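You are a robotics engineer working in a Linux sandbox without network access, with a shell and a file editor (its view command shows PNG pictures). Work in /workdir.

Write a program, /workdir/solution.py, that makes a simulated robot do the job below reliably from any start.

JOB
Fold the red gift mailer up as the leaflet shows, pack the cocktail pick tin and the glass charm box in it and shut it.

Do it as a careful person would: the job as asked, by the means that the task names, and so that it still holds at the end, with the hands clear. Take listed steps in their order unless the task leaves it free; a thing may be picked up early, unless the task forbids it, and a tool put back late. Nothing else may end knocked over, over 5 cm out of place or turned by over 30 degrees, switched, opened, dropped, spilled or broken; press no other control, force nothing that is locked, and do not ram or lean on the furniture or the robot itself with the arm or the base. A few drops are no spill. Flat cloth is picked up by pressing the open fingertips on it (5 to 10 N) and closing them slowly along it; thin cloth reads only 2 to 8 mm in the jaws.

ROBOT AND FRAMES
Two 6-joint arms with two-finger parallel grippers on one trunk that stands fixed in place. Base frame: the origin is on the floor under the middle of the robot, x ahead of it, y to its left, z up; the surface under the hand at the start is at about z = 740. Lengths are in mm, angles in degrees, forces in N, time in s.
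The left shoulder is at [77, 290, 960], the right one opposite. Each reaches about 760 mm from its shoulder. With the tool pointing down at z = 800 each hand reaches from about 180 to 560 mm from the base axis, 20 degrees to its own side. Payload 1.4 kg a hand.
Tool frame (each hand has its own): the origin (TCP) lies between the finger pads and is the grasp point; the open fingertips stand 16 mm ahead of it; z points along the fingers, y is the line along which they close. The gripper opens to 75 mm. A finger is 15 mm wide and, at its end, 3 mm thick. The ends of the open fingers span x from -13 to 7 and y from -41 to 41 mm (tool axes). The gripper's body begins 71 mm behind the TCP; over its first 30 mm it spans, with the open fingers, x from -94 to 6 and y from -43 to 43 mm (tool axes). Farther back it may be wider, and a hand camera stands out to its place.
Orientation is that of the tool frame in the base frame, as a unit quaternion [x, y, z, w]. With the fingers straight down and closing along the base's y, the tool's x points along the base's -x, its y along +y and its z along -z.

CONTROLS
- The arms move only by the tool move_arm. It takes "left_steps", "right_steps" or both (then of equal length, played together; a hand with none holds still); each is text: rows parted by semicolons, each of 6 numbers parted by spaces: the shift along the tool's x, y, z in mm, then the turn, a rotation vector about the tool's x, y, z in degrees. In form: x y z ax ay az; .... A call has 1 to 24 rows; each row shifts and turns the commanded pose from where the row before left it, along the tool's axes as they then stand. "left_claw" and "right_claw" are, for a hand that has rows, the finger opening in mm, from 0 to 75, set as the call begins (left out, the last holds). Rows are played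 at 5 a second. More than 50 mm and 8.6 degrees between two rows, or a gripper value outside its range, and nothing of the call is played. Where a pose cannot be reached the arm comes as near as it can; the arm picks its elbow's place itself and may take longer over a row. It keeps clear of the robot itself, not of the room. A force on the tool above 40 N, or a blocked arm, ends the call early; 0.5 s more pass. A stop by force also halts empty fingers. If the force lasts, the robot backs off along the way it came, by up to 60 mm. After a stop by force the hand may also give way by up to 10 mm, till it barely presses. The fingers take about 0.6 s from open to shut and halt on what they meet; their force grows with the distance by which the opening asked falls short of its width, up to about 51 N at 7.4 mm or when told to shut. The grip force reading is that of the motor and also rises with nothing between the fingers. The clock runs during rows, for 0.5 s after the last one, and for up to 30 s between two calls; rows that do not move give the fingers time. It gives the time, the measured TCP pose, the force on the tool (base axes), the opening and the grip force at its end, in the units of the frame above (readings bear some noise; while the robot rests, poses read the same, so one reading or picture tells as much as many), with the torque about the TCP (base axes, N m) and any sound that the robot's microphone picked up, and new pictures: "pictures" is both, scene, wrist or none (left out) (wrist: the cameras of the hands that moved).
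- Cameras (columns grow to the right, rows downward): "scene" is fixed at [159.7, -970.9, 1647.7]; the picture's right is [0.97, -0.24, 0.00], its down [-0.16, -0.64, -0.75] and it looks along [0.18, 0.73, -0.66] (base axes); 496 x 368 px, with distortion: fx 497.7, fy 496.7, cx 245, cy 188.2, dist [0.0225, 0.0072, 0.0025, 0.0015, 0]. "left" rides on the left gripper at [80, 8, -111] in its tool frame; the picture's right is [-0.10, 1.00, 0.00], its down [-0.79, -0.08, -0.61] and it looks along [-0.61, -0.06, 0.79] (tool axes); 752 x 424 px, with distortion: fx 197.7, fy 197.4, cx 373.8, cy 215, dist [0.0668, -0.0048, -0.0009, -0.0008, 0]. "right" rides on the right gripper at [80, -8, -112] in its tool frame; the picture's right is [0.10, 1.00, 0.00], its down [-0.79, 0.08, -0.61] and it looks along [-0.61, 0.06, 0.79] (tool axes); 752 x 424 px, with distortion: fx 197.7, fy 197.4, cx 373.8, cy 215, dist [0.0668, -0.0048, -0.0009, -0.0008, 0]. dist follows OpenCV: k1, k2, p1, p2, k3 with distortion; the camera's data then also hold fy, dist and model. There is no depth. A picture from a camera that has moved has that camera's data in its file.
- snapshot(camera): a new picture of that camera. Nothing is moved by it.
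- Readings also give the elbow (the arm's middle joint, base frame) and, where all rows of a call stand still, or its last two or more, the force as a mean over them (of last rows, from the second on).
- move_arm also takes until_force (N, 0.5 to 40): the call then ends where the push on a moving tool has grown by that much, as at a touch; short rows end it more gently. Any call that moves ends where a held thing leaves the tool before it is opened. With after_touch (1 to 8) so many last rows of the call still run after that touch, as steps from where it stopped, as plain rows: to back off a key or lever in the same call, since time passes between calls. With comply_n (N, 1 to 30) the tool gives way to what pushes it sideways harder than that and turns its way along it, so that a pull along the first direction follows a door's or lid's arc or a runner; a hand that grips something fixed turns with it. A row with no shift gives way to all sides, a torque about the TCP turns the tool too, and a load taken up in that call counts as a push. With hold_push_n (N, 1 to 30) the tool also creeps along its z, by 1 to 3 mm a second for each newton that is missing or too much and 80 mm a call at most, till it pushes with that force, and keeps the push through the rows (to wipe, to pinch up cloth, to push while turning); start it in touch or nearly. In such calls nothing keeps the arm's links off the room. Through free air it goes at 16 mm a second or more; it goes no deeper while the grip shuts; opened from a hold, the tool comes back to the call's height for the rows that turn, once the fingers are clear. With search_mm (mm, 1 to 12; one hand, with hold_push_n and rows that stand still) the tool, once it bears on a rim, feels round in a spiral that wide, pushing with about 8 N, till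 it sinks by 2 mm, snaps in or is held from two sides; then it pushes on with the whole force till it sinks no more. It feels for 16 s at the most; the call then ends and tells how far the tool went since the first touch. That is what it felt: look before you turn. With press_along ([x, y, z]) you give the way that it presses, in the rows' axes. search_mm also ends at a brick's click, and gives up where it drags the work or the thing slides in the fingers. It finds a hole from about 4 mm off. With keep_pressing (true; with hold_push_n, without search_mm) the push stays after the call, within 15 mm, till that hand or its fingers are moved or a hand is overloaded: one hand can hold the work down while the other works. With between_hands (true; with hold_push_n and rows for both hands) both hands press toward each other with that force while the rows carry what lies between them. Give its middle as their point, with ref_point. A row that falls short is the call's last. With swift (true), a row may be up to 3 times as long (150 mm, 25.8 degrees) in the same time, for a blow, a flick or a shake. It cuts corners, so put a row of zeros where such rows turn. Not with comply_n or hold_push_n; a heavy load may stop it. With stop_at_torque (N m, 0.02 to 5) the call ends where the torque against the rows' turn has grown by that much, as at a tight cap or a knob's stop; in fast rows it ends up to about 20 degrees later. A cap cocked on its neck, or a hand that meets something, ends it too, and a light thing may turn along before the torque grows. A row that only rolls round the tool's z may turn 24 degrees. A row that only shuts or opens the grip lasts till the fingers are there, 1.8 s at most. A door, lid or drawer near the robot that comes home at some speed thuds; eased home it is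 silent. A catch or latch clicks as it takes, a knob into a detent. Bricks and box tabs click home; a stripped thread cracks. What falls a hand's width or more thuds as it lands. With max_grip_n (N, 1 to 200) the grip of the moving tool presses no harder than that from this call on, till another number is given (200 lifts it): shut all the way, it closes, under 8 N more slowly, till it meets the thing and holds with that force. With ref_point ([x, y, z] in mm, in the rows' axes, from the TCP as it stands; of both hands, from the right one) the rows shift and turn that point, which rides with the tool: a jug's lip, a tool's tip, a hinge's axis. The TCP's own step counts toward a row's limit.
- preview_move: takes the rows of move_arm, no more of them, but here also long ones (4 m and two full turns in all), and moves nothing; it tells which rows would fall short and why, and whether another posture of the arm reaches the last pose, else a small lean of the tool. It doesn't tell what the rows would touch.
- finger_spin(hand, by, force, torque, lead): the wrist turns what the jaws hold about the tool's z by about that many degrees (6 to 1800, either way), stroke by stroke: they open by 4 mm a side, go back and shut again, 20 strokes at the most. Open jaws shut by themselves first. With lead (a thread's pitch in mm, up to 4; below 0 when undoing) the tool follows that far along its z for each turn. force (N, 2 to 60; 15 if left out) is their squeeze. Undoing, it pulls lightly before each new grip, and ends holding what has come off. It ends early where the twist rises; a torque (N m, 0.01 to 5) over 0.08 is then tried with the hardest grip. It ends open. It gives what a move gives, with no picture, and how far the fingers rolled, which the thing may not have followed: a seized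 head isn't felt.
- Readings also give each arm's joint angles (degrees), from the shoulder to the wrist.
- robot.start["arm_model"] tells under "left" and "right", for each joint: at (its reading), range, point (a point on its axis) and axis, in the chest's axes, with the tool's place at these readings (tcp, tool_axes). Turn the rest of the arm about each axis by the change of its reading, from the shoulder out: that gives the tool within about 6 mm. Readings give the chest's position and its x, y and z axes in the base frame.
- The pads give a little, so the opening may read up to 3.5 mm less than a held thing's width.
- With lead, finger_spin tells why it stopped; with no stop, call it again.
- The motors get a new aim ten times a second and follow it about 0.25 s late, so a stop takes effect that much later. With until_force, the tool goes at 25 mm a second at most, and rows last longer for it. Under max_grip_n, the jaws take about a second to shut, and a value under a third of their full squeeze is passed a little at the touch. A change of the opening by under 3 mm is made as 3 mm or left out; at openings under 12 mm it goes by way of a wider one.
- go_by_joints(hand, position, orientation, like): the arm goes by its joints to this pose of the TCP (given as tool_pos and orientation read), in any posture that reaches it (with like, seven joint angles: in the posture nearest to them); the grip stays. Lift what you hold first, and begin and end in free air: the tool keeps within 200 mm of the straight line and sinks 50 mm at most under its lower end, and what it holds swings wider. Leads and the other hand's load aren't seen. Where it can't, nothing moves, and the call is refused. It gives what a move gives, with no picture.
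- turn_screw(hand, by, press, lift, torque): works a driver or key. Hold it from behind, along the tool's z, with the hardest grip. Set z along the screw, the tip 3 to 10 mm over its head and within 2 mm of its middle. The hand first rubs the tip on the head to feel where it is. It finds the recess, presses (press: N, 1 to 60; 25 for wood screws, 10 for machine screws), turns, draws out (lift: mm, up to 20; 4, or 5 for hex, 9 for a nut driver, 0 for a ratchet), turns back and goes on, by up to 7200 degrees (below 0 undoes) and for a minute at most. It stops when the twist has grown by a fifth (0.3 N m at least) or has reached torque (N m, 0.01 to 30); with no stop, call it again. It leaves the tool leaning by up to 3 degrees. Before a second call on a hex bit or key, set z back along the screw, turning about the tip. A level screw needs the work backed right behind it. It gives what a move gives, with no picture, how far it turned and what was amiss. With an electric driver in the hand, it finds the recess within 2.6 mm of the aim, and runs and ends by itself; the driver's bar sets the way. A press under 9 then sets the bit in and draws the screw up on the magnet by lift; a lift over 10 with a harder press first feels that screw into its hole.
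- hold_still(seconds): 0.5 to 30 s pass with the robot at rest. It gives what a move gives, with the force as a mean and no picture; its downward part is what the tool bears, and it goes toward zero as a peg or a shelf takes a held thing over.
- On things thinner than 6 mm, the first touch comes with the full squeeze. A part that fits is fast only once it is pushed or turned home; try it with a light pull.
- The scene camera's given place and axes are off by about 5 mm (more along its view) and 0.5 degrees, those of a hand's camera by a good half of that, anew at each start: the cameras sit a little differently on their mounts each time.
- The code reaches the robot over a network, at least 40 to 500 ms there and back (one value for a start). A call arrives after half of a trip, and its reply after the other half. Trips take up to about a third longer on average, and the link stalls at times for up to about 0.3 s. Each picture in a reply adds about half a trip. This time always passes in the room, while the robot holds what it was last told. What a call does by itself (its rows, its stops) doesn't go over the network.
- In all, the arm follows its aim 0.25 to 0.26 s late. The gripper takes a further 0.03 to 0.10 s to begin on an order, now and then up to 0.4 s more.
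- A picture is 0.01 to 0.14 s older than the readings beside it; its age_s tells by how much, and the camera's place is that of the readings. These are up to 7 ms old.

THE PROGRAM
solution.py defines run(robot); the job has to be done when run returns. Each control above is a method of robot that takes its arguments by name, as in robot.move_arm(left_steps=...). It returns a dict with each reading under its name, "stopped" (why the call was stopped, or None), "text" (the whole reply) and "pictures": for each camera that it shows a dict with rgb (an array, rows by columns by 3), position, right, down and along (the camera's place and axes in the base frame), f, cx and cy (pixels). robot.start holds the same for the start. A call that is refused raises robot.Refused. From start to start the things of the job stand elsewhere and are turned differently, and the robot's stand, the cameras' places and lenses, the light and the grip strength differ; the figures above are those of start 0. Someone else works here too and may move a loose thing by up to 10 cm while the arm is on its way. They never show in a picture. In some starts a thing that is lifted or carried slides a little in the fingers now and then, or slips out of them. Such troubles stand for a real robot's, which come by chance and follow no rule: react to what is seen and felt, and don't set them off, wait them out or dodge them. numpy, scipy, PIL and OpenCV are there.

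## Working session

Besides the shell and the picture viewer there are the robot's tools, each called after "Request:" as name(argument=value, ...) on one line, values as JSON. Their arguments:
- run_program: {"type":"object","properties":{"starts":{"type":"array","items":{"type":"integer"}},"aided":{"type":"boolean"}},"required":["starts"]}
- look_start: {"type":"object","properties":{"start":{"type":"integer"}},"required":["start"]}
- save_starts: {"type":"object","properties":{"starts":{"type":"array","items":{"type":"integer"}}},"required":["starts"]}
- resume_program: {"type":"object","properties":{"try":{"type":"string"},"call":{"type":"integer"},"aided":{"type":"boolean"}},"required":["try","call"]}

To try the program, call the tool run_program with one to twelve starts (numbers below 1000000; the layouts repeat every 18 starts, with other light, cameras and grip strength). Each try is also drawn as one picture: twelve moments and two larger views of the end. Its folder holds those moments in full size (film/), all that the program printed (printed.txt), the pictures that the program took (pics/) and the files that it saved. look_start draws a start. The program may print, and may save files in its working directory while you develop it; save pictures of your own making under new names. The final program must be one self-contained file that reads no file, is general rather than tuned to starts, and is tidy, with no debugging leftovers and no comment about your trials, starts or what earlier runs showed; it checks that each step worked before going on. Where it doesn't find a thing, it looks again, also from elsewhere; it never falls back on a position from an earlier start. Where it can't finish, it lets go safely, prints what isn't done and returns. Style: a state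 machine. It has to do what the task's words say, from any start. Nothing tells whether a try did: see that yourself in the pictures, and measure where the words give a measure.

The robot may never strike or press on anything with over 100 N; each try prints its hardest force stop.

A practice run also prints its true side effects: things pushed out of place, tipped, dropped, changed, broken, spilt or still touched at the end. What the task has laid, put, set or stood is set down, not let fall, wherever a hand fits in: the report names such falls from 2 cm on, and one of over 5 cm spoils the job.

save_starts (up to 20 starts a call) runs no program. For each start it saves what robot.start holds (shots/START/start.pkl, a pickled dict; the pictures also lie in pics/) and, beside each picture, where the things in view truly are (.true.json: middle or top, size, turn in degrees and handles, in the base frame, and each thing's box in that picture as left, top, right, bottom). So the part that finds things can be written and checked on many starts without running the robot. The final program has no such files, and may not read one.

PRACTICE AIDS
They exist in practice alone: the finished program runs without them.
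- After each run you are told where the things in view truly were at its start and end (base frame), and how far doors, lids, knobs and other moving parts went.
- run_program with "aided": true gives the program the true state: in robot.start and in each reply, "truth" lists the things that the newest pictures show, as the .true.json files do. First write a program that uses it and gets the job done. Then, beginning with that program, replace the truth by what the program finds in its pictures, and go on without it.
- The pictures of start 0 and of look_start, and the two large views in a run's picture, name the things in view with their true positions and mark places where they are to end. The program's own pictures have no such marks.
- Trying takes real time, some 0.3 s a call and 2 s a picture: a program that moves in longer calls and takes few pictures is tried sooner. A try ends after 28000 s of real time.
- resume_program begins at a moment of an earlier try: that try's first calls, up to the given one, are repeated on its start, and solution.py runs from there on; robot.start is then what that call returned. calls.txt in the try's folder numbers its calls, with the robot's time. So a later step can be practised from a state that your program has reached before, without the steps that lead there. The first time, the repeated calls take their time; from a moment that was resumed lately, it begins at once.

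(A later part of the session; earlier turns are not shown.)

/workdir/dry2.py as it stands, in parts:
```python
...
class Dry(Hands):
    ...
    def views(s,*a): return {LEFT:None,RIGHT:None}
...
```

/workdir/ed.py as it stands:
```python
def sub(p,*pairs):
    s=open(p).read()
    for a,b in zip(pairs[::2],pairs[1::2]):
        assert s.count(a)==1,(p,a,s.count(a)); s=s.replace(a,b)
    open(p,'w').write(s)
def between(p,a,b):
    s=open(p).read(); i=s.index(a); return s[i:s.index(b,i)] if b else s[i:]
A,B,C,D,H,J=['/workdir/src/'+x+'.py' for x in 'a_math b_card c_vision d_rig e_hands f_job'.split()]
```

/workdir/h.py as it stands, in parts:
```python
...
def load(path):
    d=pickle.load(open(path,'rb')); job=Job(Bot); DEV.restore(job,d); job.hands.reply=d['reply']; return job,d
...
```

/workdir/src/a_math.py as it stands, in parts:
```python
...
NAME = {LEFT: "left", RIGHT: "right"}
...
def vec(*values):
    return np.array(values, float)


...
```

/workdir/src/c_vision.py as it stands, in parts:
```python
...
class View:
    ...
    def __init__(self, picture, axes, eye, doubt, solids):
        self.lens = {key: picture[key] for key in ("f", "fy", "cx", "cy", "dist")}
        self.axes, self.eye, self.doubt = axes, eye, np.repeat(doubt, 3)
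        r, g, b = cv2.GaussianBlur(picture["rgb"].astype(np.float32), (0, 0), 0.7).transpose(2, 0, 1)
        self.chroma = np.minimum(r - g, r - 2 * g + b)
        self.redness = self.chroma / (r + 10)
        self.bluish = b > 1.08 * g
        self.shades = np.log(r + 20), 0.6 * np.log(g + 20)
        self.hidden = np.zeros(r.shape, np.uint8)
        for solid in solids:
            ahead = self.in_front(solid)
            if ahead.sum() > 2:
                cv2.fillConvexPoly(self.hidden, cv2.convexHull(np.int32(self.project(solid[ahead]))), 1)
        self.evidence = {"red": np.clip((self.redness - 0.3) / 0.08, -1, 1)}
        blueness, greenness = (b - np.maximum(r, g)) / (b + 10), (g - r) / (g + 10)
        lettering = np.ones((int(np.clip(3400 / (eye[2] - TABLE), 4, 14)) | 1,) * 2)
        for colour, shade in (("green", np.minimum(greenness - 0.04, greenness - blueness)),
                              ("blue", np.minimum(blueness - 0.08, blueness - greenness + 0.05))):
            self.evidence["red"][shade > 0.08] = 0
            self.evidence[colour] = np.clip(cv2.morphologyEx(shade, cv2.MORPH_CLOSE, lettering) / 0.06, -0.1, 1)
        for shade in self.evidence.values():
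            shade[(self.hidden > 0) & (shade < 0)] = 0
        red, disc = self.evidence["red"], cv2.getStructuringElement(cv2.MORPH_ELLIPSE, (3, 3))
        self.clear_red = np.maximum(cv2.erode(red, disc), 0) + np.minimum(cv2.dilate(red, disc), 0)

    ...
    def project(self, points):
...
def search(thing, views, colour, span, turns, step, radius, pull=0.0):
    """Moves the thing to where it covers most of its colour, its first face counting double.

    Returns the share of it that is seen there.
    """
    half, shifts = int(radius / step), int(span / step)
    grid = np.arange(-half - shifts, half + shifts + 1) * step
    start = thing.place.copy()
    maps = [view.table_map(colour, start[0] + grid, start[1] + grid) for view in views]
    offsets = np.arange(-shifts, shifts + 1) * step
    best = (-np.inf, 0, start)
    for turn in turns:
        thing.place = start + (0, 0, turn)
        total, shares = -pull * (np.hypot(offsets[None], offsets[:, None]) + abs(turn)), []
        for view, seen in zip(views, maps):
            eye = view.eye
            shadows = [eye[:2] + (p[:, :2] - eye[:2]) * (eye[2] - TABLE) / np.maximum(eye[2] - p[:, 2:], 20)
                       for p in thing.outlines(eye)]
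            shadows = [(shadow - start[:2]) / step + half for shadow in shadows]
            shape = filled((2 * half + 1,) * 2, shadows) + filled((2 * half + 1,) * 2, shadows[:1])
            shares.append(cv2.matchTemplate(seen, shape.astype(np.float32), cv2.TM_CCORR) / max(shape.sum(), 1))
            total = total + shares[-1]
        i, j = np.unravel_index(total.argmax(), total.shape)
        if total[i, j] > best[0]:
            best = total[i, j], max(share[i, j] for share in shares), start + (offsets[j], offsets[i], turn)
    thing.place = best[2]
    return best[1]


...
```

```bash
cd /workdir && time python3 t44.py 2>&1 | cut -c1-220
```

```text
083_start1 | min share 0.84 max err  20 decoy 0.00  | min share 0.78 max err  23 decoy 0.58 (array([ 35., 240.]), '23')
083_start10 | min share 0.88 max err   6 decoy 0.00  | min share 0.74 max err  20 decoy 0.73 (array([695., 195.]), '29')
083_start13 | min share 0.77 max err  31 decoy 0.00  | min share 0.74 max err   8 decoy 0.02 
083_start3 | min share 0.72 max err  17 decoy 0.00  | min share 0.76 max err  37 decoy 0.96 (array([ 465., -600.]), '125')
083_start5 | min share 0.80 max err  18 decoy 0.02  | min share 0.69 max err  17 decoy 0.27 
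083_start7 | min share 0.83 max err   4 decoy 0.43 (array([ 780., -215.]), '14') | min share 0.82 max err   8 decoy 0.78 (array([ 60., 130.]), '101')
087_start18 | min share 0.78 max err   3 decoy 0.66 (array([ 885., -265.]), '205') | min share 0.71 max err 489 decoy 1.00 (array([105.,  90.]), '26')
087_start19 | min share 0.79 max err  22 decoy 0.35  | min share 0.81 max err  15 decoy 0.88 (array([ 40., 315.]), '24')
087_start20 | min share 0.75 max err  29 decoy 0.01  | min share 0.74 max err  24 decoy 0.56 (array([ 150., -115.]), '362')
087_start21 | min share 0.72 max err  16 decoy 0.01  | min share 0.81 max err  20 decoy 0.21 
087_start22 | min share 0.70 max err  12 decoy 0.00  | min share 0.64 max err  12 decoy 0.07 
087_start23 | min share 0.84 max err  15 decoy 0.00  | min share 0.89 max err  12 decoy 0.98 (array([1000., -180.]), '205')
087_start24 | min share 0.68 max err   8 decoy 0.01  | min share 0.57 max err  20 decoy 0.21 
087_start25 | min share 0.00 max err 478 decoy 0.70 (array([490., 455.]), '278') | min share 0.67 max err  24 decoy 0.02 
087_start26 | min share 0.54 max err  20 decoy 0.00  | min share 0.71 max err  21 decoy 0.03 
087_start27 | min share 0.55 max err   9 decoy 0.00  | min share 0.63 max err   9 decoy 0.60 (array([675., 220.]), '129')
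087_start28 | min share 0.81 max err   6 decoy 0.02  | min share 0.71 max err  22 decoy 0.51 (array([695., 200.]), '16')
087_start29 | min share 0.73 max err  17 decoy 0.06  | min share 0.70 max err  23 decoy 0.78 (array([ 50., 180.]), '36')
088_start30 | min share 0.85 max err  16 decoy 0.39 (array([ 755., -275.]), '38') | min share 0.82 max err  11 decoy 1.00 (array([ 50., 190.]), '38')
088_start31 | min share 0.77 max err  24 decoy 0.00  | min share 0.78 max err  11 decoy 0.81 (array([ 50., 190.]), '42')
088_start32 | min share 0.84 max err  15 decoy 0.00  | min share 0.60 max err  12 decoy 0.66 (array([ 50., 220.]), '40')
088_start33 | min share 0.87 max err  21 decoy 0.03  | min share 0.82 max err  20 decoy 0.69 (array([-25., 550.]), '39')
088_start34 | min share 0.50 max err  27 decoy 0.00  | min share 0.73 max err  17 decoy 0.04 
088_start35 | min share 0.82 max err  10 decoy 0.07  | min share 0.79 max err  11 decoy 0.80 (array([ 60., 275.]), '192')
088_start36 | min share 0.59 max err   6 decoy 0.00  | min share 0.84 max err  12 decoy 1.00 (array([  70., -160.]), '28')
088_start38 | min share 0.69 max err  26 decoy 0.00  | min share 0.90 max err  24 decoy 0.38 (array([ 980., -230.]), '31')
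088_start39 | min share 0.67 max err  14 decoy 0.18  | min share 0.66 max err  20 decoy 0.02 
088_start43 | min share 0.66 max err  23 decoy 0.39 (array([ 395., -390.]), '32') | min share 0.81 max err   8 decoy 0.45 (array([ 610., -600.]), '202')
088_start44 | min share 0.77 max err  18 decoy 0.00  | min share 0.86 max err   4 decoy 0.39 (array([ 875., -145.]), '17')
real	0m27.569s
user	0m51.829s
sys	0m0.802s
```

```bash
cd /workdir && cat > e2.py <<'EOF'
from ed import *
sub(C,"""    best = (-np.inf, 0, start)
    for turn in turns:
        thing.place = start + (0, 0, turn)
        total, shares = -pull * (np.hypot(offsets[None], offsets[:, None]) + abs(turn)), []
""","""    out_of_reach = (abs(start[0] + offsets[None] - 410) > 230) | (abs(start[1] + offsets[:, None]) > 575)
    best = (-np.inf, 0, start)
    for turn in turns:
        thing.place = start + (0, 0, turn)
        total, shares = -pull * (np.hypot(offsets[None], offsets[:, None]) + abs(turn)) - 100 * out_of_reach, []
""")
EOF
python3 e2.py; python3 t44.py 2>&1 | cut -c1-220 | grep -E "array|share 0.[0-4]"
```

```text
083_start1 | min share 0.84 max err  20 decoy 0.00  | min share 0.78 max err  23 decoy 0.38 (array([ 520., -575.]), '15')
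083_start10 | min share 0.88 max err   6 decoy 0.00  | min share 0.74 max err  20 decoy 0.61 (array([640., 195.]), '38')
083_start3 | min share 0.72 max err  17 decoy 0.00  | min share 0.76 max err  37 decoy 0.82 (array([ 460., -575.]), '125')
083_start7 | min share 0.83 max err   4 decoy 0.35 (array([ 500., -275.]), '2') | min share 0.82 max err   8 decoy 0.38 (array([ 545., -575.]), '2')
087_start18 | min share 0.78 max err   3 decoy 0.13  | min share 0.71 max err  18 decoy 0.64 (array([640., 350.]), '36')
087_start19 | min share 0.79 max err  22 decoy 0.00  | min share 0.81 max err  15 decoy 0.46 (array([ 640., -205.]), '36')
087_start20 | min share 0.75 max err  29 decoy 0.00  | min share 0.74 max err  24 decoy 0.45 (array([ 420., -575.]), '362')
087_start23 | min share 0.84 max err  15 decoy 0.00  | min share 0.89 max err  12 decoy 0.92 (array([185., 555.]), '34')
087_start25 | min share 0.00 max err 478 decoy 0.70 (array([490., 455.]), '278') | min share 0.67 max err  24 decoy 0.02 
087_start27 | min share 0.55 max err   9 decoy 0.00  | min share 0.63 max err   9 decoy 0.54 (array([620., 305.]), '15')
087_start28 | min share 0.81 max err   6 decoy 0.00  | min share 0.71 max err  22 decoy 0.45 (array([640., 200.]), '39')
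088_start30 | min share 0.85 max err  16 decoy 0.00  | min share 0.82 max err  11 decoy 0.80 (array([220., 570.]), '140')
088_start31 | min share 0.77 max err  24 decoy 0.00  | min share 0.78 max err  11 decoy 0.92 (array([ 460., -440.]), '18')
088_start33 | min share 0.87 max err  21 decoy 0.00  | min share 0.82 max err  20 decoy 0.41 (array([ 520., -240.]), '360')
088_start35 | min share 0.82 max err  10 decoy 0.00  | min share 0.79 max err  11 decoy 0.86 (array([630., 220.]), '42')
088_start36 | min share 0.59 max err   6 decoy 0.00  | min share 0.84 max err  12 decoy 0.97 (array([635., 190.]), '17')
088_start43 | min share 0.66 max err  23 decoy 0.39 (array([ 395., -390.]), '32') | min share 0.81 max err   8 decoy 0.42 (array([ 600., -575.]), '202')
```

```bash
cd /workdir && cat > t45.py <<'EOF'
from h import *
rows=[]
for r,n,pl in (('088_start36',17,(635,190)),('088_start31',18,(460,-440)),('087_start23',34,(185,555)),('083_start3',125,(460,-575))):
    job,d=load(f'runs/{r}/look_{n}.pkl'); row=[]
    for k,v in job.hands.views().items():
        img=d['reply']['pictures'][NAME.get(k,k)]['rgb'][...,::-1].copy()
        e=v.evidence['blue']; cs,_=cv2.findContours(np.uint8(e>.5),cv2.RETR_LIST,cv2.CHAIN_APPROX_NONE); cv2.drawContours(img,cs,-1,(0,255,255),1)
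        p=v.project(vec(*pl,760)); cv2.circle(img,tuple(np.int32(p)),12,(255,0,255),2)
        row.append(cv2.resize(img,(int(img.shape[1]*330/img.shape[0]),330)))
    rows.append(np.hstack(row))
cv2.imwrite('v/dec.png',np.vstack(rows))
EOF
python3 t45.py
```

```text
(no output)
```

View /workdir/v/dec.png

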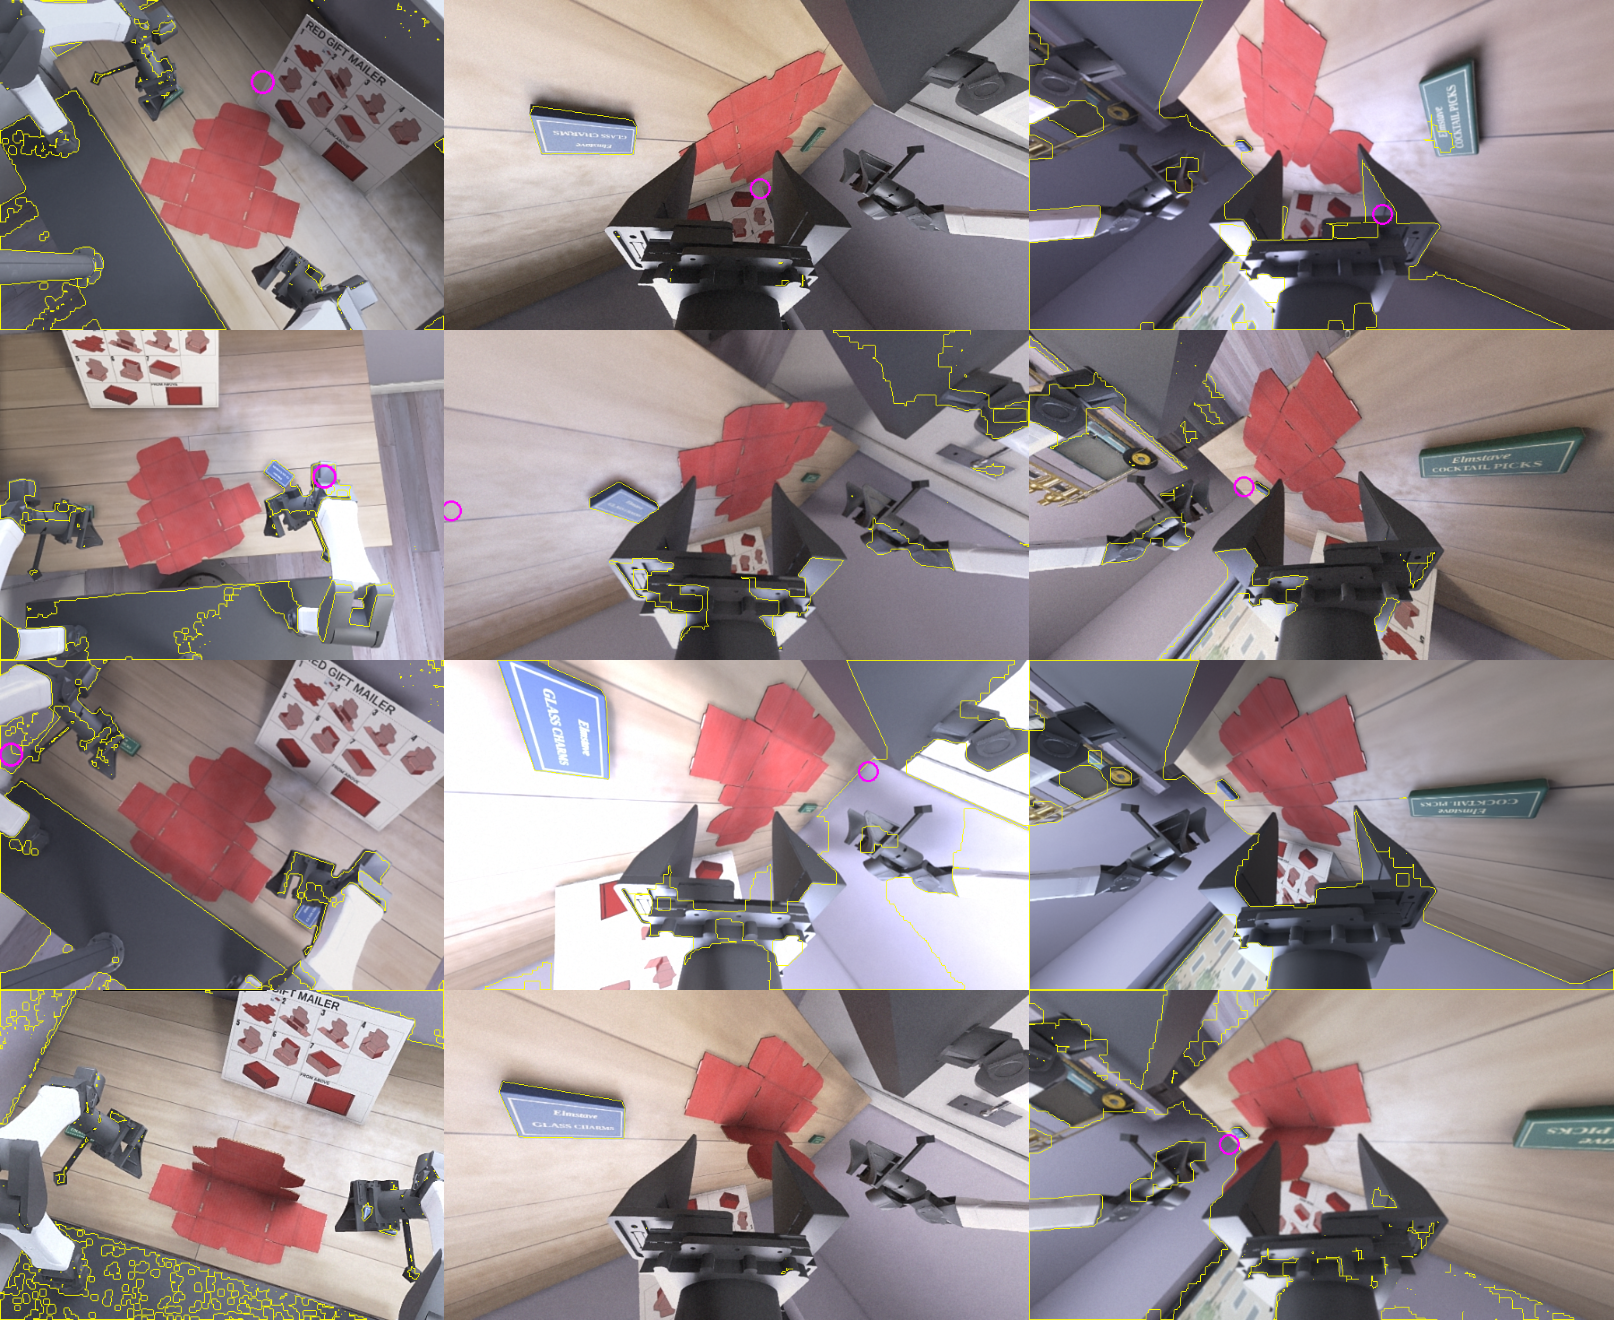

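```bash
cd /workdir && cat t43.py; cat > e3.py <<'EOF'
from ed import *
sub(C,"""            self.evidence[colour] = np.clip(cv2.morphologyEx(shade, cv2.MORPH_CLOSE, lettering) / 0.06, -0.1, 1)
""","""            shade = cv2.morphologyEx(shade, cv2.MORPH_CLOSE, lettering) - 0.05 * self.hidden
            self.evidence[colour] = np.interp(shade, (-0.01, 0, 0.06, 0.2), (-0.1, 0, 0.8, 1.8)).astype(np.float32)
""")
EOF
python3 e3.py;  python3 t44.py 2>&1 | cut -c1-220; python3 t43.py | tail -40
```

```text
from h import *
D=pickle.load(open('v/closeups.pkl','rb')); job=Job(Bot); ims=[]; o={0:[],1:[]}
for e in D:
    v=View(e['pic'],*e['cam'],(1.5,.4),e['solids']); it=copy.deepcopy(job.items[e['k']]); it.place=vec(*e['tip'][:2],0)
    ok=find_item(it,[v],130); sh=search(it,[v],it.colour,2,[0],1.5,100) if ok else -1
    if not ok:
        search(it,[v],it.colour,130,range(-90,90,15),5,100); sh=search(it,[v],it.colour,9,np.arange(-10,11,2.),1.5,100)
    other=copy.deepcopy(job.items[1-e['k']]); other.place=it.place.copy(); so=search(other,[v],other.colour,130,range(-90,90,15),5,100)
    o[e['k']].append((round(sh,2),round(so,2),e['tag']))
    im=e['pic']['rgb'][...,::-1].copy(); ev=cv2.cvtColor(np.uint8(np.clip(v.evidence[it.colour],0,1)*255),cv2.COLOR_GRAY2BGR)
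    for x in (im,ev): cv2.polylines(x,[np.int32(v.project(it.top())*16)],True,(0,0,255),1,cv2.LINE_AA,4)
    x=np.hstack([im[60:280,300:460],ev[60:280,300:460]]); cv2.putText(x,e['tag']+' %.2f'%sh,(2,12),0,.45,(0,255,255)); ims.append((sh,e['k'],x))
for k in o: print(k,len(o[k]),'lowest',[(float(a),c) for a,b,c in sorted(o[k])[:10]],'\n  other highest',[(float(b),c) for a,b,c in sorted(o[k],key=lambda t:-t[1])[:6]])
rows=[]
for k in (0,1):
    w=[x for s,kk,x in sorted(ims,key=lambda t:t[0]) if kk==k][:8]; rows+=[np.hstack(w[:4]),np.hstack(w[4:8])]
cv2.imwrite('v/a.png',np.vstack(rows))
083_start1 | min share 1.19 max err  20 decoy 0.00  | min share 1.16 max err  23 decoy 0.04 
083_start10 | min share 1.10 max err   5 decoy 0.00  | min share 1.28 max err  21 decoy 0.21 
083_start13 | min share 0.90 max err  35 decoy 0.00  | min share 0.81 max err   9 decoy 0.00 
083_start3 | min share 0.85 max err  18 decoy 0.00  | min share 1.17 max err  33 decoy 0.67 (array([ 460., -575.]), '125')
083_start5 | min share 1.06 max err  18 decoy 0.00  | min share 1.00 max err  17 decoy 0.00 
083_start7 | min share 1.06 max err   4 decoy 0.28  | min share 0.99 max err   9 decoy 0.30 
087_start18 | min share 1.03 max err   3 decoy 0.10  | min share 1.04 max err  18 decoy 0.34 
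087_start19 | min share 1.21 max err  22 decoy 0.00  | min share 1.14 max err  15 decoy 0.06 
087_start20 | min share 1.10 max err  36 decoy 0.00  | min share 1.09 max err  24 decoy 0.37 (array([ 420., -575.]), '362')
087_start21 | min share 0.75 max err  17 decoy 0.00  | min share 1.05 max err  21 decoy 0.00 
087_start22 | min share 0.92 max err  14 decoy 0.00  | min share 0.74 max err   6 decoy 0.00 
087_start23 | min share 1.22 max err  15 decoy 0.00  | min share 1.34 max err  14 decoy 0.72 (array([190., 555.]), '34')
087_start24 | min share 0.98 max err   9 decoy 0.00  | min share 0.61 max err  21 decoy 0.12 
087_start25 | min share 0.00 max err 478 decoy 0.71 (array([490., 455.]), '278') | min share 0.79 max err  24 decoy 0.03 
087_start26 | min share 0.52 max err  20 decoy 0.00  | min share 1.18 max err  21 decoy 0.03 
087_start27 | min share 0.78 max err  23 decoy 0.00  | min share 0.77 max err  11 decoy 0.00 
087_start28 | min share 0.98 max err   6 decoy 0.00  | min share 0.99 max err  22 decoy 0.00 
087_start29 | min share 1.12 max err  18 decoy 0.00  | min share 1.00 max err  25 decoy 0.04 
088_start30 | min share 1.24 max err  19 decoy 0.00  | min share 1.17 max err  11 decoy 0.64 (array([220., 570.]), '140')
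088_start31 | min share 1.03 max err  24 decoy 0.00  | min share 1.18 max err  16 decoy 0.44 (array([ 180., -140.]), '279')
088_start32 | min share 1.25 max err  15 decoy 0.00  | min share 0.84 max err  17 decoy 0.22 
088_start33 | min share 1.29 max err  21 decoy 0.00  | min share 1.03 max err  18 decoy 0.00 
088_start34 | min share 0.51 max err  27 decoy 0.00  | min share 0.91 max err  18 decoy 0.00 
088_start35 | min share 1.19 max err  12 decoy 0.00  | min share 1.07 max err  11 decoy 0.32 
088_start36 | min share 0.70 max err   8 decoy 0.00  | min share 1.34 max err  12 decoy 0.85 (array([ 435., -575.]), '340')
088_start38 | min share 1.06 max err  26 decoy 0.00  | min share 1.09 max err  21 decoy 0.00 
088_start39 | min share 0.67 max err  14 decoy 0.00  | min share 0.87 max err  21 decoy 0.00 
088_start43 | min share 0.68 max err  23 decoy 0.31  | min share 1.06 max err  10 decoy 0.32 
088_start44 | min share 0.95 max err  18 decoy 0.00  | min share 1.24 max err   4 decoy 0.00 
0 80 lowest [(0.73, '088_34:401'), (0.74, '088_36:387'), (0.76, '088_34:407'), (0.76, '088_36:381'), (0.77, '088_34:395'), (0.78, '088_36:369'), (0.78, '088_36:363'), (0.78, '088_36:375'), (0.79, '088_34:413'), (0.81, '088_34:394')] 
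  other highest [(0.06, '087_23:380'), (0.05, '088_36:375'), (0.05, '088_36:381'), (0.03, '088_31:419'), (0.03, '088_36:374'), (0.03, '088_36:387')]
1 61 lowest [(0.73, '088_34:5'), (0.8, '088_34:4'), (1.1, '087_27:3'), (1.2, '088_39:4'), (1.29, '088_39:3'), (1.39, '088_43:407'), (1.42, '087_21:3'), (1.43, '088_43:4'), (1.44, '088_43:406'), (1.46, '087_18:426')] 
  other highest [(0.0, '083_1:3'), (0.0, '083_10:20'), (0.0, '083_10:457'), (0.0, '083_13:20'), (0.0, '083_13:444'), (0.0, '083_3:3')]
```

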